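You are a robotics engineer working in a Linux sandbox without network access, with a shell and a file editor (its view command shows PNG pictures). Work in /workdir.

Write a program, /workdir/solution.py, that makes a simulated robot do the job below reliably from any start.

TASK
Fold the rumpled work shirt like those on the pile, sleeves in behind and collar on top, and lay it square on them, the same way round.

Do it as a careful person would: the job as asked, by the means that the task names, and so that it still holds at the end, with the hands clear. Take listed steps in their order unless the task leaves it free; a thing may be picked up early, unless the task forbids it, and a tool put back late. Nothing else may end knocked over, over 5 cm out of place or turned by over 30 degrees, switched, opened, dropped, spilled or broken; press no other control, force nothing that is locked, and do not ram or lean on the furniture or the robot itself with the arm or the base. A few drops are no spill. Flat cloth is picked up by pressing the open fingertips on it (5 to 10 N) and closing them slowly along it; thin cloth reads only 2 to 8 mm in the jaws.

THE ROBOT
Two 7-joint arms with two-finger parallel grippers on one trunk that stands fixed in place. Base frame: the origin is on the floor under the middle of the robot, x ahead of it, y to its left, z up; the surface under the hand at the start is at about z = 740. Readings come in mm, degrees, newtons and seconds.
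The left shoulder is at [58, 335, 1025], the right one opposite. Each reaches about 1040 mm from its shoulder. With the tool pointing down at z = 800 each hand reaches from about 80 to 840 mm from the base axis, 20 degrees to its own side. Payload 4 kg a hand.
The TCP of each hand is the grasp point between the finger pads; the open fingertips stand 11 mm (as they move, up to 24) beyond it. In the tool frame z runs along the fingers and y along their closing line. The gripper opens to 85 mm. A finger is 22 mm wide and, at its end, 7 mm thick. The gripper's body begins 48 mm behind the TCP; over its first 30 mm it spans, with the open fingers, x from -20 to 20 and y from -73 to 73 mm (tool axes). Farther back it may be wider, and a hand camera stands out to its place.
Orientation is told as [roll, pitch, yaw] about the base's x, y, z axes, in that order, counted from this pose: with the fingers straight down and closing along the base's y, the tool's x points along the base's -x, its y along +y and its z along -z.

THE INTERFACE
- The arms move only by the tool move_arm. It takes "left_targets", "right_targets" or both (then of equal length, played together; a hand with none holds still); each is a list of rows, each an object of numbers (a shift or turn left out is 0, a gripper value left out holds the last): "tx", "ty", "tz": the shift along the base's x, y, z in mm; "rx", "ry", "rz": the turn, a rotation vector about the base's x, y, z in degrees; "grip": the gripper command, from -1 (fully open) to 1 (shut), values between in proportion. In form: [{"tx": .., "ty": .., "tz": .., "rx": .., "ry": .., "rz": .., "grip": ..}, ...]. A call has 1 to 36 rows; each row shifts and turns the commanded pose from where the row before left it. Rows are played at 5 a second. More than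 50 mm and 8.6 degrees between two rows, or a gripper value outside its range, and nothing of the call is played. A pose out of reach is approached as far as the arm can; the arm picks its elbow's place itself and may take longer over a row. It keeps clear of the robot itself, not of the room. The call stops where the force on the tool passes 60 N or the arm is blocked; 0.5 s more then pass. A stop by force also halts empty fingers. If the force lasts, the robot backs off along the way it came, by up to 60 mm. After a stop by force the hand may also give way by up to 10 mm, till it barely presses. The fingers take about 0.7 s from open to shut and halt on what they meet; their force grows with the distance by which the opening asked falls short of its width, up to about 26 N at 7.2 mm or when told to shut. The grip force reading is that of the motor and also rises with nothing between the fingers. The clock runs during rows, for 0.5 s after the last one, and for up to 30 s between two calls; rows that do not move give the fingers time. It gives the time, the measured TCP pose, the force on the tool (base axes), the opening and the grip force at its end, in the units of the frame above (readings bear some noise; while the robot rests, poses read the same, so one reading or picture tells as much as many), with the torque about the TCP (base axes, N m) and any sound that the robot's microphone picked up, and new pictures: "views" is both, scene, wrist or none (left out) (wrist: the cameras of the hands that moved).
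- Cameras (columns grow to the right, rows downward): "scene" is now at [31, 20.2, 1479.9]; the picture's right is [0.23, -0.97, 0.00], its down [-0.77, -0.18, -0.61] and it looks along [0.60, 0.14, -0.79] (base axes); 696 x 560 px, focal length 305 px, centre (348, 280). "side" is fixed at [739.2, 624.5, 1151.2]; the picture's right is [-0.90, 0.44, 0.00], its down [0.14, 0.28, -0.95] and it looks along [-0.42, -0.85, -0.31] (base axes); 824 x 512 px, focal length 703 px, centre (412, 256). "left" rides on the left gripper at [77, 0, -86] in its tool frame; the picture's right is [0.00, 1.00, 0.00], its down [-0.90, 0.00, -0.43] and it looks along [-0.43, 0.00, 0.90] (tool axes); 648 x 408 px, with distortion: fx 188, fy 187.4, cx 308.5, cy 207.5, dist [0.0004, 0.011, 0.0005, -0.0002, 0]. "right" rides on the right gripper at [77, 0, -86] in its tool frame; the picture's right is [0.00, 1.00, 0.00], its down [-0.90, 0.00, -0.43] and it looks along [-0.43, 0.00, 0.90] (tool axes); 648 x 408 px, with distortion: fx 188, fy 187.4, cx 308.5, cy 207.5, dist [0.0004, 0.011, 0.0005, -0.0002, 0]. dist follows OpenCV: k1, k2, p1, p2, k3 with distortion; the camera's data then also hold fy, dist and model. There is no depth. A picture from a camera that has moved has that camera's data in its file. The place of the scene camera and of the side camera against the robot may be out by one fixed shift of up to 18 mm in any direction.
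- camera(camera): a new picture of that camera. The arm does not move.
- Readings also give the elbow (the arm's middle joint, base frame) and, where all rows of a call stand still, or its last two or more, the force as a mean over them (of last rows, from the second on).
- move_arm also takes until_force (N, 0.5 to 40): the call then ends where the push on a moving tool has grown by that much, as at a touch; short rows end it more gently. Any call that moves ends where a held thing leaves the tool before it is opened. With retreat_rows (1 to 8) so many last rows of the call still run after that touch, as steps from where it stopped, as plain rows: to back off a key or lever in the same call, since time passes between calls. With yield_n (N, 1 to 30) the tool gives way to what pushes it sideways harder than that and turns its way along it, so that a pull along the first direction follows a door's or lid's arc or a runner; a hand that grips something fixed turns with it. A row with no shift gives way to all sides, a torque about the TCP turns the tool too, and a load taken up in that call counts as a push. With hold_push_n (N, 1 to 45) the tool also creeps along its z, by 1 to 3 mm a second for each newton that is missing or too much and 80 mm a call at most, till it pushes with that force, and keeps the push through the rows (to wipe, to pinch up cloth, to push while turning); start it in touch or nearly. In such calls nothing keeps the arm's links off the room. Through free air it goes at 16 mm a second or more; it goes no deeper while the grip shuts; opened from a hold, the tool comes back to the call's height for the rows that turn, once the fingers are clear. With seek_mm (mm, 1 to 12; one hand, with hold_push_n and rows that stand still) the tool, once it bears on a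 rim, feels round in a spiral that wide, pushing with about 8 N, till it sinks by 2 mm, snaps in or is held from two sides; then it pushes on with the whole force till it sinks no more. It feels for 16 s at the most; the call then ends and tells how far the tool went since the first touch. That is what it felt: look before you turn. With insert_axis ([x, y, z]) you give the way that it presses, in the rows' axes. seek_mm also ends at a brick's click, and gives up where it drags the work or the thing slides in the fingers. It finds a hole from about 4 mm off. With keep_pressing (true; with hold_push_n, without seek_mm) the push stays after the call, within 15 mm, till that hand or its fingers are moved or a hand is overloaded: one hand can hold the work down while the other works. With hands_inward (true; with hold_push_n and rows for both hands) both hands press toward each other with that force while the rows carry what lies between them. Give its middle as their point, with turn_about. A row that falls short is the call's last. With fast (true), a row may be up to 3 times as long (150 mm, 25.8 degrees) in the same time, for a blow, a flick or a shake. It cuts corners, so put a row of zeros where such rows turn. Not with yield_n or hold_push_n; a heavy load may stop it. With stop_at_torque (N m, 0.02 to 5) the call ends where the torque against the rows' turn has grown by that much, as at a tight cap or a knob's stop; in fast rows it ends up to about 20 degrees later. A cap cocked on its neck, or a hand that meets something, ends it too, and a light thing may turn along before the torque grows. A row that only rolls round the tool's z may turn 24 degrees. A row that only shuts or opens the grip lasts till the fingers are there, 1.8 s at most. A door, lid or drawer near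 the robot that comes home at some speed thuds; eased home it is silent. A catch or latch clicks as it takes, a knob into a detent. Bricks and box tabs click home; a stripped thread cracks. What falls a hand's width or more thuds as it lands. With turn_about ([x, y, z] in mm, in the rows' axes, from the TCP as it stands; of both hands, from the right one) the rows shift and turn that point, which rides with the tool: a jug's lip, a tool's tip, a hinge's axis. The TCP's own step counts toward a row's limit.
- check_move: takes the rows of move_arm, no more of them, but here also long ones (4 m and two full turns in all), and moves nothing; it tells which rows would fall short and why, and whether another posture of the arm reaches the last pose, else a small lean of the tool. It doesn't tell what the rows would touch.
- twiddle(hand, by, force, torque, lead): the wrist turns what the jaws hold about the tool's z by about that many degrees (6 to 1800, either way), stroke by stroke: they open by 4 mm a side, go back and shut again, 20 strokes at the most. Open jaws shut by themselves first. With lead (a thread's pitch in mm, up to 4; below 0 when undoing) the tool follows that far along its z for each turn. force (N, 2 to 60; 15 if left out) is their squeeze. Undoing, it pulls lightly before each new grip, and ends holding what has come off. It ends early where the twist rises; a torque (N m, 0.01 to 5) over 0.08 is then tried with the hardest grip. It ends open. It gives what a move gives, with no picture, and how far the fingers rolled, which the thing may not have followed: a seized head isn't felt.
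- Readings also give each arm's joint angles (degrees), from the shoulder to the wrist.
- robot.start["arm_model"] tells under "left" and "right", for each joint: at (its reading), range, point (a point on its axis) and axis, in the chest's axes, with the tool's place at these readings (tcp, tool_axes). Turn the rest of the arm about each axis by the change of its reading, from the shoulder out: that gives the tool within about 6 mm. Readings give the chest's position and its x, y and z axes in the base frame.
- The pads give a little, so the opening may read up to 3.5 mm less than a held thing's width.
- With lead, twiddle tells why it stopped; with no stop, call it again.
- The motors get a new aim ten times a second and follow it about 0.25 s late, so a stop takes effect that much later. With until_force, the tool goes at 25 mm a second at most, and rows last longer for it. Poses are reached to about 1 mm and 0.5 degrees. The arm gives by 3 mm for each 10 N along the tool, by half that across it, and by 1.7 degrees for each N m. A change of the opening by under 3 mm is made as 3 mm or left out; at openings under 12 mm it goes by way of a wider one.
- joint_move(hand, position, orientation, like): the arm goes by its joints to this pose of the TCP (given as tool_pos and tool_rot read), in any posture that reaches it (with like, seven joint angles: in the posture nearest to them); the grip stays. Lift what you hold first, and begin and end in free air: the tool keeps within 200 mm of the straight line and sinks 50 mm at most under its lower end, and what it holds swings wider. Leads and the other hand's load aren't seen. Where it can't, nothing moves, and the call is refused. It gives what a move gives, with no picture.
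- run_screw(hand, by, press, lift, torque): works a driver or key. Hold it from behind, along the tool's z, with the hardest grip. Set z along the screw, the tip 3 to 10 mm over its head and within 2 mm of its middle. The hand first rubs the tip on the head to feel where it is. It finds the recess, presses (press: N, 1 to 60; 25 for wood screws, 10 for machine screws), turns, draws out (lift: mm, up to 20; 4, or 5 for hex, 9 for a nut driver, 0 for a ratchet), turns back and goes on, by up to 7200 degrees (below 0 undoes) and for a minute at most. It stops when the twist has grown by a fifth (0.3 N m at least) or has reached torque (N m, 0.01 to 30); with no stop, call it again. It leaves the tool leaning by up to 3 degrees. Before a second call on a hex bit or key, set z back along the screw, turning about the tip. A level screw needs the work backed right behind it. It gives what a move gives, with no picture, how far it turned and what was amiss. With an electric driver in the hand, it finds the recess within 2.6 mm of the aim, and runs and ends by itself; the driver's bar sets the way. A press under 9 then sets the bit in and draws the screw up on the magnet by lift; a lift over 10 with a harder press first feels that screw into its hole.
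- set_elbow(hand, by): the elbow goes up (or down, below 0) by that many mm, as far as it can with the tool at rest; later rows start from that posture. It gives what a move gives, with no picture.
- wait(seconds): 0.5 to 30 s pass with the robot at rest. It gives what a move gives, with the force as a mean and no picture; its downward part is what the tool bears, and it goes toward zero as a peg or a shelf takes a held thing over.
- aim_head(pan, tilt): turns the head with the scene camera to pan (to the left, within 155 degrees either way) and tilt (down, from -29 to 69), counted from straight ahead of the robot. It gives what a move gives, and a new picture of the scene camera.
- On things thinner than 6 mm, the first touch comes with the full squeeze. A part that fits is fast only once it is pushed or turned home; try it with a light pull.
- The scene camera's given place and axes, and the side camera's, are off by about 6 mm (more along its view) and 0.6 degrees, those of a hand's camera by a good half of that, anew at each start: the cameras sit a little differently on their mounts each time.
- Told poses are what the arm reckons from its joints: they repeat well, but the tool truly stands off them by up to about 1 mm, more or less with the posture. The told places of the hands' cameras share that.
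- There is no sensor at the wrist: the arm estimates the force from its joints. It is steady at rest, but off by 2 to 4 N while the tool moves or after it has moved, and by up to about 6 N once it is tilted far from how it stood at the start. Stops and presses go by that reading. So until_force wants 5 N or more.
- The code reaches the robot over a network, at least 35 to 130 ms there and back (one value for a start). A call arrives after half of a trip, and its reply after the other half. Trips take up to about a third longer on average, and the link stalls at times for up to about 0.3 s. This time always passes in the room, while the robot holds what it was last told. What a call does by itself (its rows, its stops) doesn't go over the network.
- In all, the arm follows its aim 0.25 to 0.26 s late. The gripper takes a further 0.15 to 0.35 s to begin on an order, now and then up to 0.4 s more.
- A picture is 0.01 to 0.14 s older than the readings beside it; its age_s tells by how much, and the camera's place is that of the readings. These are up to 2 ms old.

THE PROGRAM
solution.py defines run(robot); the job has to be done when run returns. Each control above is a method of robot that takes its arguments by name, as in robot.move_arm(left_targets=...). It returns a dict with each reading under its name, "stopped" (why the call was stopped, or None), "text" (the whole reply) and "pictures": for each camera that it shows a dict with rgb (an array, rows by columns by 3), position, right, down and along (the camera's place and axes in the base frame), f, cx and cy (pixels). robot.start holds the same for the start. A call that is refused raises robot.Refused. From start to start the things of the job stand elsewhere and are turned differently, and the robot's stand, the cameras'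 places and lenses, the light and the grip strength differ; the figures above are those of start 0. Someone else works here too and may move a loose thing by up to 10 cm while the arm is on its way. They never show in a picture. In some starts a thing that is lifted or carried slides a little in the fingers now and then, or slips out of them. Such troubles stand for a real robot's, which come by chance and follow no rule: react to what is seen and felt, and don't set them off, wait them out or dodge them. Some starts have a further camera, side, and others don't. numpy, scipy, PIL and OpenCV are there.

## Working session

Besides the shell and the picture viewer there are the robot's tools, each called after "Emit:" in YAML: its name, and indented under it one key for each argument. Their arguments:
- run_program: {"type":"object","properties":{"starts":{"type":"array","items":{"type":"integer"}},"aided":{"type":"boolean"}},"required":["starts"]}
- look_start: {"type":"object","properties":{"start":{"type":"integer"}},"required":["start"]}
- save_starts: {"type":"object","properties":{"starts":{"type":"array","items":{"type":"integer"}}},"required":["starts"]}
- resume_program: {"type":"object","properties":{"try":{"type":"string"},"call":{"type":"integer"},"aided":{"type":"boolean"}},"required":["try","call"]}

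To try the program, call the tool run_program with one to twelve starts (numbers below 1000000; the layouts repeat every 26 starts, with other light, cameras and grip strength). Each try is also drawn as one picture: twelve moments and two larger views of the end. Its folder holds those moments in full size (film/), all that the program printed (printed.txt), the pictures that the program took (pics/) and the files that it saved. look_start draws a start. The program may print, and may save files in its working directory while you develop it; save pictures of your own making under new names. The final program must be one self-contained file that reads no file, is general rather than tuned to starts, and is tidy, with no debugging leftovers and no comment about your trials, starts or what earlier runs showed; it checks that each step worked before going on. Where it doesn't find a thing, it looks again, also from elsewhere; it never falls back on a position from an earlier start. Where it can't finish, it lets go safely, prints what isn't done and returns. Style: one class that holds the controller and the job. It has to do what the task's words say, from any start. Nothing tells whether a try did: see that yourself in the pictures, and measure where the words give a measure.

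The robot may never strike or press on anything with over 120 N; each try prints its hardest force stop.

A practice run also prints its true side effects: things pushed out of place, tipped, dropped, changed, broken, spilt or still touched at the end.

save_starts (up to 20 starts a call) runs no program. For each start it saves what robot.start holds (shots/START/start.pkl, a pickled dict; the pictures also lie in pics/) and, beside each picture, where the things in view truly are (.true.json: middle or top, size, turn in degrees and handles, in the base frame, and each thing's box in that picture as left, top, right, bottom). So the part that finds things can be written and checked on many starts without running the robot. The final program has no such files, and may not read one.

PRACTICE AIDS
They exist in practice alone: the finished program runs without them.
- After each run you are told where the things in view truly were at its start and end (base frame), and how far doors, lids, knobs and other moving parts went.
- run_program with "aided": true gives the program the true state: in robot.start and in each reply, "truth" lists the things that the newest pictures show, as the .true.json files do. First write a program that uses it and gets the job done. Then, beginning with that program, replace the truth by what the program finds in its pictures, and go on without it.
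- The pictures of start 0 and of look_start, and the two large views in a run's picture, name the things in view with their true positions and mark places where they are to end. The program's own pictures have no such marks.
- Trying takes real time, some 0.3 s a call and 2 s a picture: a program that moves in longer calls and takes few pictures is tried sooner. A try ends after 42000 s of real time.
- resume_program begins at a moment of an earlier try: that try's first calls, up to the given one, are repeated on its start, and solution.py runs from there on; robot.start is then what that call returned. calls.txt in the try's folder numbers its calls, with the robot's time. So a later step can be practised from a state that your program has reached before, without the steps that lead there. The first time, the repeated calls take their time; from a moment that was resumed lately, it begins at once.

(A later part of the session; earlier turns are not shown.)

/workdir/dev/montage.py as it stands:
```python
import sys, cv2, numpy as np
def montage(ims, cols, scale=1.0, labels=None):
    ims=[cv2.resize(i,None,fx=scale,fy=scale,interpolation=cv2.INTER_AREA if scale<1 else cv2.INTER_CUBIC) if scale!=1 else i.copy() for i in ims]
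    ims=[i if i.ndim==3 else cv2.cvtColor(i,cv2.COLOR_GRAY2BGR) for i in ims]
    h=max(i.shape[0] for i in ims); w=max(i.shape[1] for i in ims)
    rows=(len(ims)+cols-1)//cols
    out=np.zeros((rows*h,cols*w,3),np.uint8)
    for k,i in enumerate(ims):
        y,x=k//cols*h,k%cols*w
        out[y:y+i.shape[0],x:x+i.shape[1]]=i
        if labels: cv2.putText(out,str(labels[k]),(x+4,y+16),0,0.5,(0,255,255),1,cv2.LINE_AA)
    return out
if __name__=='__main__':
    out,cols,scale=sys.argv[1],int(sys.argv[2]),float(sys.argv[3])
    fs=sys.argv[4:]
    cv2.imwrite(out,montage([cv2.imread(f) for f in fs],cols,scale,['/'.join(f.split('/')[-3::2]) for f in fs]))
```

Emit:
run_program:
  starts: [6,18,8,3,21,22]
  aided: true

```text
start 6: the program ran to its end; ended at 472 s after 197 calls; force stops 0; side effects: ws shirt is still touched; picture: runs/020_start6/film.png
truly, at the start (base frame, mm): rumpled work shirt middle [520.0, -155.0, 785.0], its own corners (two of the hem, then the upper outer ends) [[517.0, -143.0, 795.0], [443.0, -194.0, 741.0], [494.0, -149.0, 741.0], [563.0, -272.0, 741.0]], the middle of its top edge [529.0, -192.0, 744.0], 13% lying open; boxed cell middle [518.0, 255.0, 750.0], turned 5.0 degrees
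truly, at the end (base frame, mm): rumpled work shirt middle [655.0, -122.0, 750.0], its own corners (two of the hem, then the upper outer ends) [[783.0, -450.0, 742.0], [491.0, -400.0, 743.0], [502.0, 118.0, 750.0], [480.0, -63.0, 744.0]], the middle of its top edge [773.0, 183.0, 744.0], 51% lying open; boxed cell middle [518.0, 255.0, 750.0], turned 5.0 degrees; brown accessory box left lid wing middle [594.0, 471.0, 741.0], turned to 0.0 degrees (shut 90.0, open 0.0); folded work shirt middle [574.0, -761.0, 769.0], turned -71.0 degrees; folded work shirt middle [578.0, -770.0, 749.0], turned -73.0 degrees; brown accessory box lid flap middle [483.0, 378.0, 741.0], turned to 0.0 degrees (shut 90.0, open 0.0); brown accessory box lid middle [483.0, 474.0, 741.0], turned to 0.0 degrees (shut 90.0, open 0.0); brown accessory box left back ear middle [604.0, 576.0, 741.0], turned to 0.0 degrees (shut 90.0, open 0.0)
truly, parts that move: brown accessory box lid flap turns from 90 (shut) to 0 (open) degrees: 0 at the start, 0 to 0 on the way, 0 at the end; brown accessory box lid turns from 90 (shut) to 0 (open) degrees: 0 at the start, 0 to 0 on the way, 0 at the end; brown accessory box right lid wing turns from 90 (shut) to 0 (open) degrees: 0 at the start, 0 to 0 on the way, 0 at the end; brown accessory box left lid wing turns from 90 (shut) to 0 (open) degrees: 0 at the start, 0 to 0 on the way, 0 at the end; brown accessory box left back ear turns from 90 (shut) to 0 (open) degrees: 0 at the start, 0 to 0 on the way, 0 at the end; brown accessory box back wall turns from 90 (shut) to 0 (open) degrees: -0 at the start, -0 to -0 on the way, -0 at the end

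start 18: the program ran to its end; ended at 299 s after 125 calls; force stops 0; side effects: none; picture: runs/020_start18/film.png
truly, at the start (base frame, mm): rumpled work shirt middle [541.0, 495.0, 785.0], its own corners (two of the hem, then the upper outer ends) [[542.0, 507.0, 795.0], [456.0, 482.0, 741.0], [519.0, 509.0, 741.0], [545.0, 370.0, 741.0]], the middle of its top edge [538.0, 457.0, 744.0], 13% lying open; folded work shirt middle [604.0, -51.0, 769.0], turned -90.0 degrees; folded work shirt middle [610.0, -60.0, 749.0], turned -93.0 degrees
truly, at the end (base frame, mm): rumpled work shirt middle [576.0, -64.0, 792.0], its own corners (two of the hem, then the upper outer ends) [[716.0, 41.0, 789.0], [736.0, -147.0, 784.0], [665.0, -179.0, 795.0], [644.0, -25.0, 784.0]], the middle of its top edge [762.0, -84.0, 781.0], 30% lying open; folded work shirt middle [606.0, -57.0, 769.0], turned -89.0 degrees; folded work shirt middle [610.0, -61.0, 749.0], turned -93.0 degrees
truly, parts that move: brown accessory box left lid wing turns from 90 (shut) to 0 (open) degrees: 0 at the start, 0 to 0 on the way, 0 at the end; brown accessory box lid flap turns from 90 (shut) to 0 (open) degrees: 0 at the start, 0 to 0 on the way, 0 at the end; brown accessory box lid turns from 90 (shut) to 0 (open) degrees: 0 at the start, 0 to 0 on the way, 0 at the end; brown accessory box right lid wing turns from 90 (shut) to 0 (open) degrees: 0 at the start, 0 to 0 on the way, 0 at the end

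start 8: the program ran to its end; ended at 337 s after 136 calls; force stops 0; side effects: none; picture: runs/020_start8/film.png
truly, at the start (base frame, mm): rumpled work shirt middle [490.0, -54.0, 785.0], its own corners (two of the hem, then the upper outer ends) [[494.0, -43.0, 795.0], [404.0, -45.0, 741.0], [471.0, -35.0, 741.0], [463.0, -176.0, 741.0]], the middle of its top edge [477.0, -90.0, 744.0], 13% lying open; boxed cell middle [468.0, 405.0, 750.0], turned 5.0 degrees
truly, at the end (base frame, mm): rumpled work shirt middle [520.0, -722.0, 794.0], its own corners (two of the hem, then the upper outer ends) [[610.0, -627.0, 786.0], [707.0, -783.0, 782.0], [657.0, -771.0, 801.0], [543.0, -629.0, 804.0]], the middle of its top edge [690.0, -666.0, 781.0], 29% lying open; boxed cell middle [468.0, 405.0, 750.0], turned 5.0 degrees; brown accessory box lid flap middle [433.0, 528.0, 741.0], turned to 0.0 degrees (shut 90.0, open 0.0)
truly, parts that move: brown accessory box lid flap turns from 90 (shut) to 0 (open) degrees: 0 at the start, 0 to 0 on the way, 0 at the end; brown accessory box left lid wing turns from 90 (shut) to 0 (open) degrees: 0 at the start, 0 to 0 on the way, 0 at the end; brown accessory box lid turns from 90 (shut) to 0 (open) degrees: 0 at the start, 0 to 0 on the way, 0 at the end; brown accessory box left back ear turns from 90 (shut) to 0 (open) degrees: 0 at the start, 0 to 0 on the way, 0 at the end; brown accessory box right lid wing turns from 90 (shut) to 0 (open) degrees: 0 at the start, 0 to 0 on the way, 0 at the end; brown accessory box back wall turns from 90 (shut) to 0 (open) degrees: -0 at the start, -0 to -0 on the way, -0 at the end; brown accessory box right back ear turns from 90 (shut) to 0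 (open) degrees: 0 at the start, 0 to 0 on the way, 0 at the end

start 3: the program ran to its end; ended at 483 s after 211 calls; force stops 0; side effects: ws shirt is still touched; picture: runs/020_start3/film.png
truly, at the start (base frame, mm): rumpled work shirt middle [597.0, 32.0, 785.0], its own corners (two of the hem, then the upper outer ends) [[592.0, 43.0, 795.0], [528.0, -20.0, 741.0], [570.0, 33.0, 741.0], [661.0, -76.0, 741.0]], the middle of its top edge [613.0, -3.0, 744.0], 13% lying open; boxed cell middle [618.0, 455.0, 750.0], turned 5.0 degrees
truly, at the end (base frame, mm): rumpled work shirt middle [567.0, 170.0, 850.0], its own corners (two of the hem, then the upper outer ends) [[606.0, -118.0, 755.0], [503.0, -77.0, 747.0], [590.0, 177.0, 886.0], [617.0, 213.0, 764.0]], the middle of its top edge [605.0, 285.0, 1121.0], 21% lying open
truly, parts that move: brown accessory box lid flap turns from 90 (shut) to 0 (open) degrees: 0 at the start, 0 to 0 on the way, 0 at the end; brown accessory box left lid wing turns from 90 (shut) to 0 (open) degrees: 0 at the start, 0 to 0 on the way, 0 at the end; brown accessory box lid turns from 90 (shut) to 0 (open) degrees: 0 at the start, 0 to 0 on the way, 0 at the end; brown accessory box left back ear turns from 90 (shut) to 0 (open) degrees: 0 at the start, 0 to 0 on the way, 0 at the end; brown accessory box back wall turns from 90 (shut) to 0 (open) degrees: -0 at the start, -0 to -0 on the way, -0 at the end; brown accessory box right lid wing turns from 90 (shut) to 0 (open) degrees: 0 at the start, 0 to 0 on the way, 0 at the end; brown accessory box right back ear turns from 90 (shut) to 0 (open) degrees: 0 at the start, 0 to 0 on the way, 0 at the end

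start 21: the program ran to its end; ended at 343 s after 144 calls; force stops 0; side effects: none; picture: runs/020_start21/film.png
truly, at the start (base frame, mm): rumpled work shirt middle [516.0, -131.0, 785.0], its own corners (two of the hem, then the upper outer ends) [[520.0, -120.0, 795.0], [429.0, -126.0, 741.0], [496.0, -113.0, 741.0], [494.0, -254.0, 741.0]], the middle of its top edge [504.0, -168.0, 744.0], 13% lying open; boxed cell middle [518.0, 355.0, 750.0], turned 5.0 degrees
truly, at the end (base frame, mm): rumpled work shirt middle [605.0, -593.0, 793.0], its own corners (two of the hem, then the upper outer ends) [[695.0, -481.0, 799.0], [793.0, -672.0, 790.0], [728.0, -669.0, 800.0], [651.0, -456.0, 813.0]], the middle of its top edge [774.0, -557.0, 781.0], 30% lying open; boxed cell middle [518.0, 355.0, 750.0], turned 5.0 degrees; brown accessory box lid flap middle [483.0, 478.0, 741.0], turned to 0.0 degrees (shut 90.0, open 0.0)
truly, parts that move: brown accessory box lid flap turns from 90 (shut) to 0 (open) degrees: 0 at the start, 0 to 0 on the way, 0 at the end; brown accessory box left lid wing turns from 90 (shut) to 0 (open) degrees: 0 at the start, 0 to 0 on the way, 0 at the end; brown accessory box lid turns from 90 (shut) to 0 (open) degrees: 0 at the start, 0 to 0 on the way, 0 at the end; brown accessory box left back ear turns from 90 (shut) to 0 (open) degrees: 0 at the start, 0 to 0 on the way, 0 at the end; brown accessory box right lid wing turns from 90 (shut) to 0 (open) degrees: 0 at the start, 0 to 0 on the way, 0 at the end; brown accessory box back wall turns from 90 (shut) to 0 (open) degrees: -0 at the start, -0 to -0 on the way, -0 at the end; brown accessory box right back ear turns from 90 (shut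) to 0 (open) degrees: 0 at the start, 0 to 0 on the way, 0 at the end

start 22: the program ran to its end; ended at 526 s after 225 calls; force stops 0; side effects: ws pile was pushed out of place; ws shirt is still touched; picture: runs/020_start22/film.png
truly, at the start (base frame, mm): rumpled work shirt middle [666.0, -124.0, 785.0], its own corners (two of the hem, then the upper outer ends) [[670.0, -113.0, 795.0], [579.0, -117.0, 741.0], [647.0, -106.0, 741.0], [641.0, -247.0, 741.0]], the middle of its top edge [654.0, -161.0, 744.0], 13% lying open
truly, at the end (base frame, mm): rumpled work shirt middle [616.0, -284.0, 805.0], its own corners (two of the hem, then the upper outer ends) [[738.0, -209.0, 791.0], [701.0, -475.0, 762.0], [714.0, -460.0, 789.0], [715.0, -252.0, 794.0]], the middle of its top edge [801.0, -252.0, 781.0], 32% lying open; folded work shirt middle [649.0, -309.0, 769.0], turned -95.0 degrees; folded work shirt middle [652.0, -325.0, 749.0], turned -97.0 degrees; boxed cell middle [618.0, 355.0, 750.0], turned 5.0 degrees; brown accessory box lid flap middle [583.0, 478.0, 741.0], turned to 0.0 degrees (shut 90.0, open 0.0); brown accessory box right lid wing middle [472.0, 571.0, 741.0], turned to 0.0 degrees (shut 90.0, open 0.0); brown accessory box lid middle [583.0, 574.0, 741.0], turned to 0.0 degrees (shut 90.0, open 0.0)
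truly, parts that move: brown accessory box lid flap turns from 90 (shut) to 0 (open) degrees: 0 at the start, 0 to 0 on the way, 0 at the end; brown accessory box left lid wing turns from 90 (shut) to 0 (open) degrees: 0 at the start, 0 to 0 on the way, 0 at the end; brown accessory box lid turns from 90 (shut) to 0 (open) degrees: 0 at the start, 0 to 0 on the way, 0 at the end; brown accessory box left back ear turns from 90 (shut) to 0 (open) degrees: 0 at the start, 0 to 0 on the way, 0 at the end; brown accessory box right lid wing turns from 90 (shut) to 0 (open) degrees: 0 at the start, 0 to 0 on the way, 0 at the end; brown accessory box back wall turns from 90 (shut) to 0 (open) degrees: -0 at the start, -0 to -0 on the way, -0 at the end
```

```bash
cd /workdir; for s in 6 18 8 3 21 22; do echo "=== $s"; grep -E 'PRINT|>> (flat|package|placed|true|stack|returned)|QUIT' runs/020_start$s/log.txt | cut -c1-330; done
```

```text
=== 6
   >> flat? pose=[517.0, -270.0, 76.8] collar=15.0 length=650.0 skew=10.7 hem=14.4 width=0.0 up=0.0 creases=0.025
   >> flat? pose=[610.0, -415.0, 64.1] collar=10.2 length=617.3 skew=11.1 hem=2.2 width=264.7 up=0.0 creases=0.083
   >> flat? pose=[749.0, -559.0, 94.5] collar=7.8 length=657.6 skew=25.1 hem=9.2 width=181.8 up=0.0 creases=0.04
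   >> flat? pose=[719.0, -510.0, 93.7] collar=8.1 length=652.8 skew=16.8 hem=10.9 width=268.7 up=0.0 creases=0.073
   >> flat? pose=[543.0, -285.0, 42.8] collar=13.9 length=521.1 skew=1.3 hem=0.694 width=228.2 up=0.0 creases=0.005
   >> flat? pose=[565.0, -410.0, 87.3] collar=4.9 length=559.2 skew=28.4 hem=20.9 width=240.7 up=0.0 creases=0.008
   >> flat? pose=[600.0, -472.0, 92.5] collar=1.3 length=621.0 skew=4.9 hem=5.1 width=420.8 up=1.0 creases=0.075
   >> flat? pose=[617.0, -486.0, 88.3] collar=3.1 length=636.2 skew=1.2 hem=1.7 width=448.5 up=0.0 creases=0.034
   >> package pose=[633.9, -182.7, 90.1] edges=[[-155.8, 160.2], [-163.7, 160.3], [-159.7, 158.3], [-155.6, 158.4], [-155.5, 156.5], [-155.5, 154.6], [-153.4, 148.6]] ends=[[10.9, 312.9], [4.8, 356.8], [-3.3, 330.7], [-5.5, 336.5], [0.5, 326.5]] neck=[12.2, 328.4]
PRINT The folded shirt measures 314 by 357 mm.
PRINT Attempt 1 did not work out: the folded shirt is not of the pile's size.
   >> flat? pose=[637.0, -169.0, 80.6] collar=15.0 length=630.9 skew=6.5 hem=7.5 width=204.8 up=0.0 creases=0.017
QUIT
=== 18
   >> flat? pose=[498.0, 390.0, 80.5] collar=15.0 length=651.0 skew=11.4 hem=8.5 width=0.0 up=0.0 creases=0.02
   >> flat? pose=[669.0, 279.0, 61.9] collar=11.8 length=591.5 skew=18.4 hem=5.8 width=376.9 up=0.0 creases=0.027
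   >> flat? pose=[660.0, 178.0, 94.3] collar=3.0 length=603.3 skew=0.433 hem=2.2 width=433.2 up=1.0 creases=0.093
   >> flat? pose=[647.0, 113.0, 91.9] collar=1.8 length=659.8 skew=2.4 hem=0.652 width=462.3 up=0.0 creases=0.043
   >> package pose=[661.9, 189.0, 93.7] edges=[[-150.1, 144.7], [-148.0, 146.8], [-147.4, 147.9], [-142.9, 148.1], [-140.3, 142.6], [-135.7, 133.2], [-135.1, 130.2]] ends=[[10.1, 334.8], [7.5, 346.9], [-1.4, 326.0], [-6.2, 337.1], [-6.8, 314.5]] neck=[-10.4, 327.3]
PRINT The folded shirt measures 291 by 349 mm.
   >> stack pose=[661.7, 189.1, 93.7] held=[[129.2, 27.5], [-132.3, 44.9]] hang=304.2
   >> true corners=[[159.3, 129.2], [-158.2, 103.8], [-140.3, -186.6], [148.0, -172.6]] centre=[6.5, -30.1] neck=[29.7, 155.5] own=[[-96.1, 111.7], [92.3, 128.4], [123.0, 56.9], [-31.3, 38.6]] top=38.0
   >> placed edges=[[-145.8, 152.3], [-146.9, 145.2], [-150.0, 154.2], [-157.2, 156.9], [-138.5, 155.7]] ends=[[-196.4, 155.7], [-194.9, 177.2], [-189.8, 166.3], [-184.8, 177.4], [-183.2, 160.9]] print=[13.7, -10.0] slant=-1.4 creases=0.011
PRINT On the pile it overhangs by 21 mm, and its print is 14 mm off the middle.
PRINT The shirt lies folded on the pile.
=== 8
   >> flat? pose=[425.0, -147.0, 43.8] collar=15.0 length=648.9 skew=10.7 hem=14.6 width=0.0 up=0.0 creases=0.034
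   >> flat? pose=[569.0, -228.0, 67.1] collar=12.3 length=644.3 skew=3.2 hem=6.3 width=375.0 up=0.0 creases=0.023
   >> flat? pose=[585.0, -342.0, 91.5] collar=1.3 length=655.6 skew=0.909 hem=1.9 width=478.4 up=1.0 creases=0.012
   >> flat? pose=[596.0, -324.0, 88.0] collar=1.6 length=658.7 skew=1.7 hem=1.5 width=454.6 up=0.0 creases=0.028
   >> package pose=[624.8, 9.2, 92.6] edges=[[-139.8, 140.5], [-140.0, 138.7], [-140.1, 140.6], [-138.3, 140.2], [-138.5, 134.1], [-134.7, 131.7], [-130.8, 133.9]] ends=[[9.9, 328.2], [6.0, 350.6], [-1.4, 323.3], [-4.8, 333.9], [-2.6, 324.1]] neck=[-1.0, 323.7]
PRINT The folded shirt measures 279 by 351 mm.
   >> stack pose=[624.8, 9.2, 92.8] held=[[123.2, 29.0], [-123.1, 41.4]] hang=305.9
   >> true corners=[[144.7, 160.5], [-140.6, 103.2], [-123.8, -186.2], [144.6, -165.2]] centre=[6.6, -21.0] neck=[14.3, 158.2] own=[[-51.3, 97.3], [129.3, 133.3], [101.3, 90.6], [-72.7, 33.7]] top=58.0
   >> placed edges=[[-139.1, 149.1], [-140.2, 151.4], [-147.6, 153.2], [-146.0, 157.4], [-137.7, 157.5]] ends=[[-193.3, 152.8], [-192.8, 177.9], [-187.2, 167.4], [-176.5, 181.2], [-175.2, 167.3]] print=[20.3, -3.7] slant=4.3 creases=0.045
PRINT On the pile it overhangs by 22 mm, and its print is 20 mm off the middle.
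   >> true corners=[[144.7, 160.5], [-140.6, 103.2], [-123.8, -186.2], [144.6, -165.2]] centre=[6.6, -21.0] neck=[14.3, 158.2] own=[[-51.3, 97.3], [129.3, 133.3], [101.3, 90.6], [-72.7, 33.7]] top=58.0
   >> true corners=[[146.7, 159.0], [-138.7, 104.7], [-122.6, -185.4], [145.1, -166.0]] centre=[8.3, -20.3] neck=[16.9, 158.5] own=[[-48.2, 97.8], [132.2, 132.4], [103.1, 90.0], [-70.3, 34.5]] top=58.0
   >> returned pose=[539.6, -713.8, 20.9] home=[537.2, -711.0, 19.5]
PRINT The shirt lies folded on the pile.
=== 3
   >> flat? pose=[612.0, -84.0, 111.1] collar=15.0 length=650.7 skew=11.4 hem=10.3 width=0.0 up=0.0 creases=0.028
   >> flat? pose=[700.0, -169.0, 97.2] collar=8.7 length=591.7 skew=0.374 hem=13.2 width=369.1 up=0.0 creases=0.024
   >> flat? pose=[734.0, -141.0, 47.1] collar=15.0 length=632.6 skew=0.242 hem=1.4 width=198.0 up=0.0 creases=0.028
   >> flat? pose=[457.0, -23.0, 20.2] collar=15.0 length=600.9 skew=1.2 hem=5.4 width=373.0 up=0.0 creases=0.041
   >> flat? pose=[613.0, -241.0, 73.4] collar=9.5 length=640.9 skew=39.5 hem=3.1 width=519.9 up=0.0 creases=0.035
   >> flat? pose=[647.0, -191.0, 79.6] collar=7.4 length=568.4 skew=0.576 hem=3.7 width=443.3 up=0.0 creases=0.029
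   >> flat? pose=[668.0, -239.0, 85.8] collar=5.1 length=536.2 skew=12.3 hem=4.2 width=468.0 up=0.0 creases=0.041
   >> flat? pose=[660.0, -186.0, 82.8] collar=6.6 length=599.1 skew=10.3 hem=13.9 width=178.6 up=0.0 creases=0.028
   >> flat? pose=[671.0, -277.0, 93.3] collar=1.0 length=650.4 skew=2.1 hem=1.5 width=458.7 up=1.0 creases=0.016
   >> flat? pose=[680.0, -277.0, 93.1] collar=0.949 length=647.6 skew=1.8 hem=3.3 width=447.2 up=0.0 creases=0.016
PRINT Attempt 1 did not work out: the sides are not folded straight.
   >> flat? pose=[672.0, -291.0, 92.1] collar=6.5 length=658.5 skew=3.6 hem=0.56 width=236.2 up=0.0 creases=0.111
QUIT
=== 21
   >> flat? pose=[454.0, -224.0, 70.2] collar=15.0 length=648.4 skew=11.5 hem=9.3 width=0.0 up=0.0 creases=0.034
   >> flat? pose=[626.0, -296.0, 71.8] collar=12.9 length=646.2 skew=5.0 hem=10.7 width=388.3 up=0.0 creases=0.029
   >> flat? pose=[591.0, -388.0, 93.0] collar=1.4 length=652.4 skew=1.5 hem=2.6 width=473.2 up=1.0 creases=0.012
   >> flat? pose=[594.0, -376.0, 91.0] collar=1.9 length=646.6 skew=3.1 hem=2.0 width=460.1 up=0.0 creases=0.041
   >> package pose=[595.3, -47.6, 93.3] edges=[[-147.7, 145.0], [-145.8, 145.3], [-145.5, 145.6], [-145.2, 145.6], [-142.9, 142.3], [-142.6, 140.3], [-138.3, 136.4]] ends=[[5.9, 343.1], [3.6, 342.3], [-0.7, 316.4], [-4.9, 331.8], [-4.8, 303.7]] neck=[5.2, 317.4]
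PRINT The folded shirt measures 291 by 342 mm.
   >> stack pose=[595.6, -47.6, 93.5] held=[[128.6, 27.9], [-130.0, 40.1]] hang=297.6
   >> true corners=[[168.9, 138.7], [-121.0, 134.3], [-145.9, -172.9], [147.5, -167.4]] centre=[4.0, -21.1] neck=[14.9, 151.3] own=[[-79.3, 96.4], [130.3, 139.0], [110.4, 77.1], [-116.3, 60.7]] top=43.0
   >> placed edges=[[-151.2, 156.6], [-152.3, 152.7], [-154.0, 156.0], [-153.0, 162.0], [-137.0, 169.1]] ends=[[-186.6, 150.2], [-189.3, 174.1], [-182.6, 164.3], [-177.1, 175.7], [-176.8, 161.1]] print=[9.9, 0.7] slant=-0.474 creases=0.006
PRINT On the pile it overhangs by 29 mm, and its print is 10 mm off the middle.
   >> true corners=[[168.9, 138.7], [-121.0, 134.3], [-145.9, -172.9], [147.5, -167.4]] centre=[4.0, -21.1] neck=[14.9, 151.3] own=[[-79.3, 96.4], [130.3, 139.0], [110.4, 77.1], [-116.3, 60.7]] top=43.0
   >> true corners=[[170.5, 137.3], [-119.7, 134.2], [-145.9, -171.4], [147.1, -169.1]] centre=[4.4, -21.0] neck=[16.4, 151.4] own=[[-78.5, 96.4], [132.1, 137.9], [111.3, 76.3], [-114.6, 61.0]] top=43.0
   >> returned pose=[624.3, -586.5, 15.6] home=[626.0, -586.2, 14.7]
PRINT The shirt lies folded on the pile.
=== 22
   >> flat? pose=[599.0, -220.0, 71.9] collar=15.0 length=651.7 skew=11.4 hem=13.0 width=0.0 up=0.0 creases=0.037
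   >> flat? pose=[682.0, -348.0, 76.9] collar=9.5 length=690.7 skew=49.5 hem=3.6 width=444.2 up=0.0 creases=0.063
   >> flat? pose=[625.0, -226.0, 38.9] collar=15.0 length=572.1 skew=1.2 hem=1.3 width=243.0 up=0.0 creases=0.023
   >> flat? pose=[843.0, -430.0, 119.3] collar=1.5 length=665.8 skew=13.4 hem=9.4 width=174.6 up=0.0 creases=0.021
   >> flat? pose=[679.0, -395.0, 95.1] collar=2.0 length=628.7 skew=4.4 hem=4.3 width=432.7 up=1.0 creases=0.097
   >> flat? pose=[674.0, -377.0, 87.9] collar=2.3 length=634.9 skew=2.8 hem=2.9 width=408.5 up=0.0 creases=0.061
   >> flat? pose=[683.0, -374.0, 90.9] collar=0.95 length=638.3 skew=1.8 hem=3.4 width=446.2 up=1.0 creases=0.043
   >> flat? pose=[683.0, -401.0, 90.8] collar=2.6 length=649.1 skew=0.518 hem=0.457 width=450.2 up=0.0 creases=0.018
   >> package pose=[670.5, -86.7, 90.1] edges=[[-146.5, 147.5], [-148.4, 149.6], [-146.4, 145.6], [-146.3, 143.7], [-144.3, 139.7], [-142.2, 139.8], [-142.2, 149.9]] ends=[[-5.2, 328.8], [-7.2, 352.8], [0.7, 330.7], [4.6, 348.6], [6.5, 328.5]] neck=[2.3, 332.0]
PRINT The folded shirt measures 290 by 353 mm.
   >> stack pose=[670.2, -86.7, 89.9] held=[[132.7, 41.6], [-131.3, 27.5]] hang=307.6
   >> true corners=[[-152.9, 152.3], [-143.4, -174.2], [142.7, -174.2], [114.4, 172.6]] centre=[-2.6, -16.3] neck=[-36.5, 176.5] own=[[-93.1, 100.3], [163.5, 81.6], [155.6, 91.9], [-39.5, 84.9]] top=41.0
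   >> placed edges=[[-150.9, 143.8], [-156.8, 141.1], [-164.0, 150.0], [-163.6, 150.4], [-164.6, 136.6]] ends=[[-190.7, 177.8], [-188.9, 175.6], [-183.9, 188.9], [-181.8, 191.4], [-182.9, 174.9]] print=[-38.1, 17.7] slant=3.2 creases=0.014
PRINT On the pile it overhangs by 25 mm, and its print is 38 mm off the middle.
PRINT Attempt 1 did not work out: the shirt does not lie square on the pile.
   >> true corners=[[-152.9, 152.3], [-143.4, -174.2], [142.7, -174.2], [114.4, 172.6]] centre=[-2.6, -16.3] neck=[-36.5, 176.5] own=[[-93.1, 100.3], [163.5, 81.6], [155.6, 91.9], [-39.5, 84.9]] top=41.0
   >> true corners=[[-158.3, 145.8], [-144.5, -173.2], [151.0, -165.5], [116.0, 165.7]] centre=[-3.7, -15.4] neck=[-47.0, 169.6] own=[[-90.4, 103.5], [163.5, 81.6], [155.6, 91.9], [-38.6, 86.0]] top=39.0
QUIT
```

```bash
cd /workdir && cat dev/lg.py dev/last.py dev/zoom.py dev/pics.py; ls runs/020_start6
```

```text
import re,sys
for l in open(f'/workdir/runs/{sys.argv[1]}/log.txt'):
    if re.match(r"#\d+ \S+ (scan|raise_el|approach|home|locate)",l) and ("reach" not in l or "] raise_el" in l): continue
    n=re.match(r'#(\d+)',l)
    if n: cur=int(n.group(1))
    if len(sys.argv)>2 and ('cur' not in dir() or not int(sys.argv[2])<=cur<=int(sys.argv[3])): continue
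    print(re.sub(r' j3,7:\S+| F[0-4]\b|(?<=\d)\.0\b','',l.rstrip()).replace(', ',',')[:240])
# last.py N scale run... : the last N top views of each run
import glob,subprocess,sys
n=int(sys.argv[1]); a=[]
for r in sys.argv[3:]:
    v=sorted(glob.glob(f'/workdir/runs/{r}/view*.npz')); v=([v[0]]*n+v)[-n:]
    a+=[f'{r}/{int(f[-7:-4])}' for f in v]
subprocess.run(['python3','/workdir/dev/zoom.py','z',str(n),sys.argv[2]]+a)
# zoom.py out cols scale files... : crop around the shirt outline stored in viewNNN.npz
import sys,cv2,numpy as np
sys.path.insert(0,'/workdir/src'); from base import to_cell
out,cols,sc=sys.argv[1],int(sys.argv[2]),float(sys.argv[3]); ims=[]
for f in sys.argv[4:]:
    r,n=f.split('/'); d=np.load(f'/workdir/runs/{r}/view{int(n):03d}.npz'); c=to_cell(d['o']); a,b=np.maximum(c.min(0)-15,0).astype(int),(c.max(0)+15).astype(int)
    im=np.clip((d['c'][a[1]:b[1],a[0]:b[0],::-1].astype(float)-20)*1.6,0,255).astype(np.uint8); im=cv2.resize(im,None,fx=sc,fy=sc,interpolation=cv2.INTER_CUBIC)
    cv2.putText(im,f.replace('_start','.'),(4,14),0,.45,(0,255,255),1); ims.append(im)
sys.path.insert(0,'/workdir/dev'); from montage import montage
cv2.imwrite(f'/workdir/view/{out}.png',montage(ims,cols))
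# usage: pics.py out cols scale cam crop(x0,y0,x1,y1|-) run...   : all pictures of a camera (after start) in the runs
import sys,glob,cv2; sys.path.insert(0,'/workdir/dev')
from montage import montage
out,cols,scale,cam,crop=sys.argv[1:6]
ims=[];lab=[]
for r in sys.argv[6:]:
    for f in sorted(glob.glob(f'/workdir/runs/{r}/pics/*_{cam}.png') if '/' not in r else glob.glob('/workdir/runs/'+r.replace('/','/pics/')+'*.png')):
        if '/000_' in f: continue
        im=cv2.imread(f)
        if crop!='-': x0,y0,x1,y1=map(int,crop.split(',')); im=im[y0:y1,x0:x1]
        ims.append(im); lab.append(f.split('/')[3].replace('_start','/')+' '+f.split('/')[-1][:-4])
cv2.imwrite('/workdir/view/'+out+'.png',montage(ims,int(cols),float(scale),lab))
calls.txt
film
film.png
log.txt
pics
printed.txt
solution.py
state017.pkl
state030.pkl
state047.pkl
state067.pkl
state086.pkl
state105.pkl
state122.pkl
state134.pkl
state145.pkl
state155.pkl
state165.pkl
state174.pkl
state183.pkl
view017.npz
view030.npz
view047.npz
view067.npz
view086.npz
view105.npz
view122.npz
view134.npz
view145.npz
view155.npz
view165.npz
view174.npz
view183.npz
```

```bash
cd /workdir && python3 dev/last.py 6 0.72 020_start18 020_start8 020_start21 020_start22 && cp view/z.png view/a.png && python3 dev/last.py 6 0.72 020_start6 020_start3 && cp view/z.png view/b.png; for s in 6 18 8 3 21 22; do echo "=== $s"; grep -E '>> (sides)' runs/020_start$s/log.txt | cut -c1-330; done
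```

```text
=== 6
   >> sides held=[[196.1, 582.2], [222.2, 13.3]] pose=[616.2, -485.8, 88.2] edges=[[-235.7, 160.8], [-229.2, 163.3], [-233.9, 168.3], [-338.7, 163.9], [-258.1, 150.1]] neck=[2.2, 633.1]
   >> sides held=[[-270.7, 535.7], [-225.3, 4.0]] pose=[616.2, -485.8, 88.2] edges=[[-141.7, 158.8], [-149.2, 161.3], [-137.9, 166.6], [-128.4, 161.9], [-110.0, 146.1]] neck=[6.7, 633.2]
=== 18
   >> sides held=[[228.0, 583.6], [219.6, 6.6]] pose=[647.8, 112.7, 92.1] edges=[[-228.6, 141.9], [-230.6, 152.0], [-243.2, 157.5], [-315.7, 156.6], [-309.3, 138.9]] neck=[-2.8, 658.3]
   >> sides held=[[-287.1, 567.9], [-217.4, 11.4]] pose=[647.8, 112.7, 92.1] edges=[[-136.6, 135.9], [-140.2, 145.9], [-141.0, 155.5], [-141.6, 153.0], [-137.2, 134.9]] neck=[-10.0, 656.1]
=== 8
   >> sides held=[[204.6, 598.2], [216.2, 17.9]] pose=[590.0, -324.8, 87.4] edges=[[-240.4, 158.6], [-241.4, 167.5], [-243.9, 166.6], [-337.3, 157.8], [-294.3, 132.2]] neck=[-2.1, 658.8]
   >> sides held=[[-287.1, 554.5], [-226.0, 2.4]] pose=[590.0, -324.8, 87.4] edges=[[-114.3, 150.5], [-121.3, 159.5], [-122.2, 160.6], [-120.6, 149.8], [-110.5, 124.2]] neck=[-9.1, 658.2]
=== 3
   >> sides held=[[244.3, 583.4], [215.3, -2.1]] pose=[685.3, -279.8, 93.4] edges=[[-225.7, 109.5], [-217.2, 115.9], [-218.3, 124.7], [-291.8, 123.2], [-266.8, 122.5]] neck=[1.9, 646.7]
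   >> sides held=[[-258.0, 554.7], [-216.7, 25.3]] pose=[685.3, -279.8, 93.4] edges=[[-132.9, 105.5], [-158.6, 113.9], [-174.4, 122.7], [-193.2, 119.5], [-134.5, 116.6]] neck=[-0.1, 646.8]
=== 21
   >> sides held=[[226.2, 571.0], [221.0, 14.2]] pose=[595.7, -376.1, 91.0] edges=[[-239.1, 141.1], [-241.3, 155.0], [-244.8, 161.5], [-326.2, 152.0], [-298.2, 136.0]] neck=[-0.3, 646.2]
   >> sides held=[[-291.8, 553.4], [-223.8, 2.2]] pose=[595.7, -376.1, 91.0] edges=[[-135.0, 137.1], [-141.3, 151.0], [-142.7, 157.5], [-138.2, 147.9], [-132.2, 130.0]] neck=[-4.3, 646.6]
=== 22
   >> sides held=[[240.7, 572.9], [220.9, 10.5]] pose=[687.1, -401.0, 91.2] edges=[[-224.4, 149.7], [-230.2, 148.1], [-233.1, 149.1], [-314.1, 142.2], [-275.7, 130.6]] neck=[0.9, 647.9]
   >> sides held=[[-279.3, 545.2], [-211.0, 9.6]] pose=[687.1, -401.0, 91.2] edges=[[-152.3, 143.8], [-156.2, 142.1], [-147.2, 139.1], [-136.1, 138.2], [-125.6, 126.6]] neck=[-1.0, 647.1]
```

View /workdir/view/a.png

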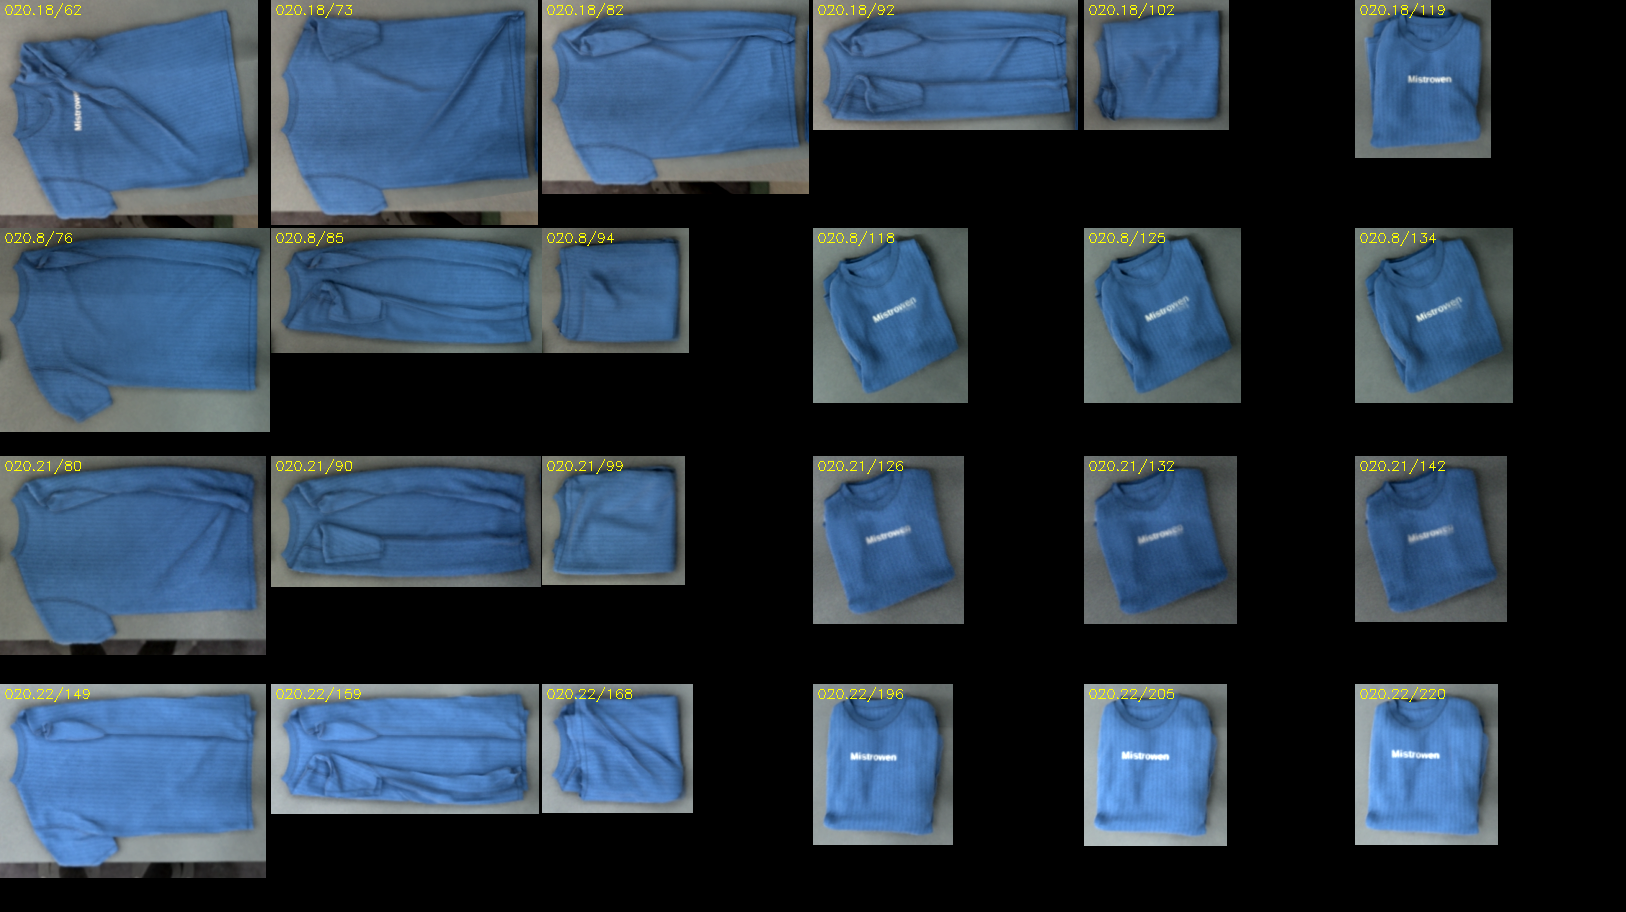

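View /workdir/view/b.png

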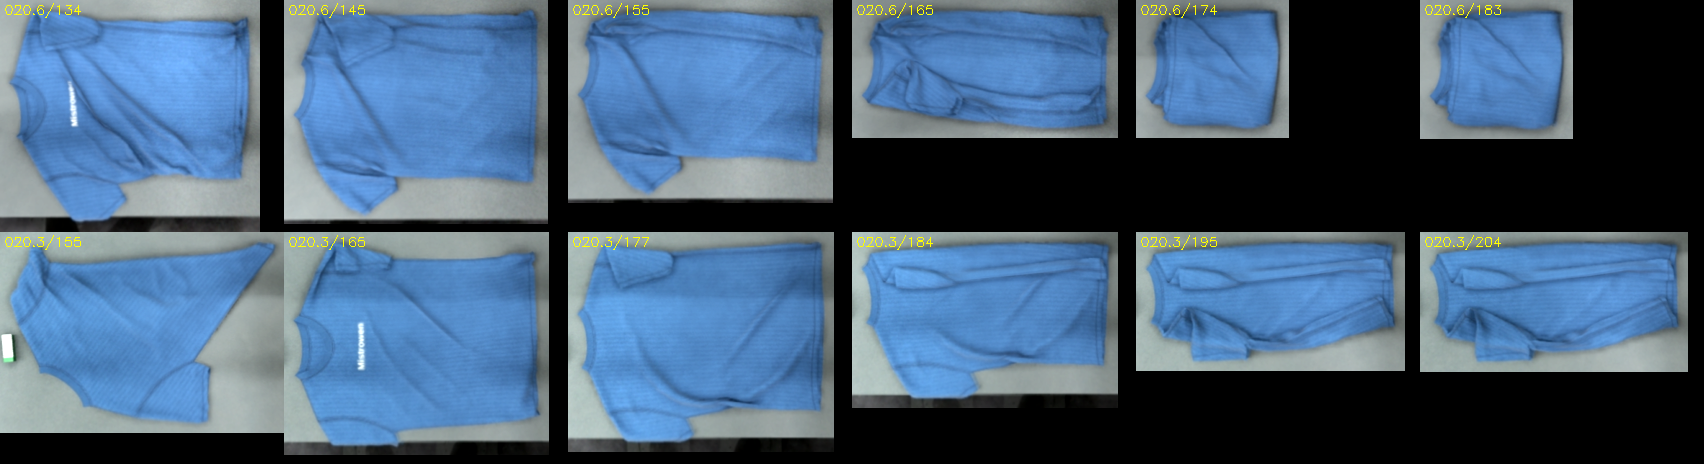

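```bash
cd /workdir && a=""; for s in 6 3 22; do for f in $(ls runs/020_start$s/view*.npz | sed -n 3,9p); do n=${f: -7:3}; a="$a 020_start$s/$((10#$n))"; done; done; for s in 18 8 21; do for f in $(ls runs/020_start$s/view*.npz | sed -n 3,4p); do n=${f: -7:3}; a="$a 020_start$s/$((10#$n))"; done; done; python3 dev/zoom.py z 7 0.58 $a
```

```text
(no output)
```

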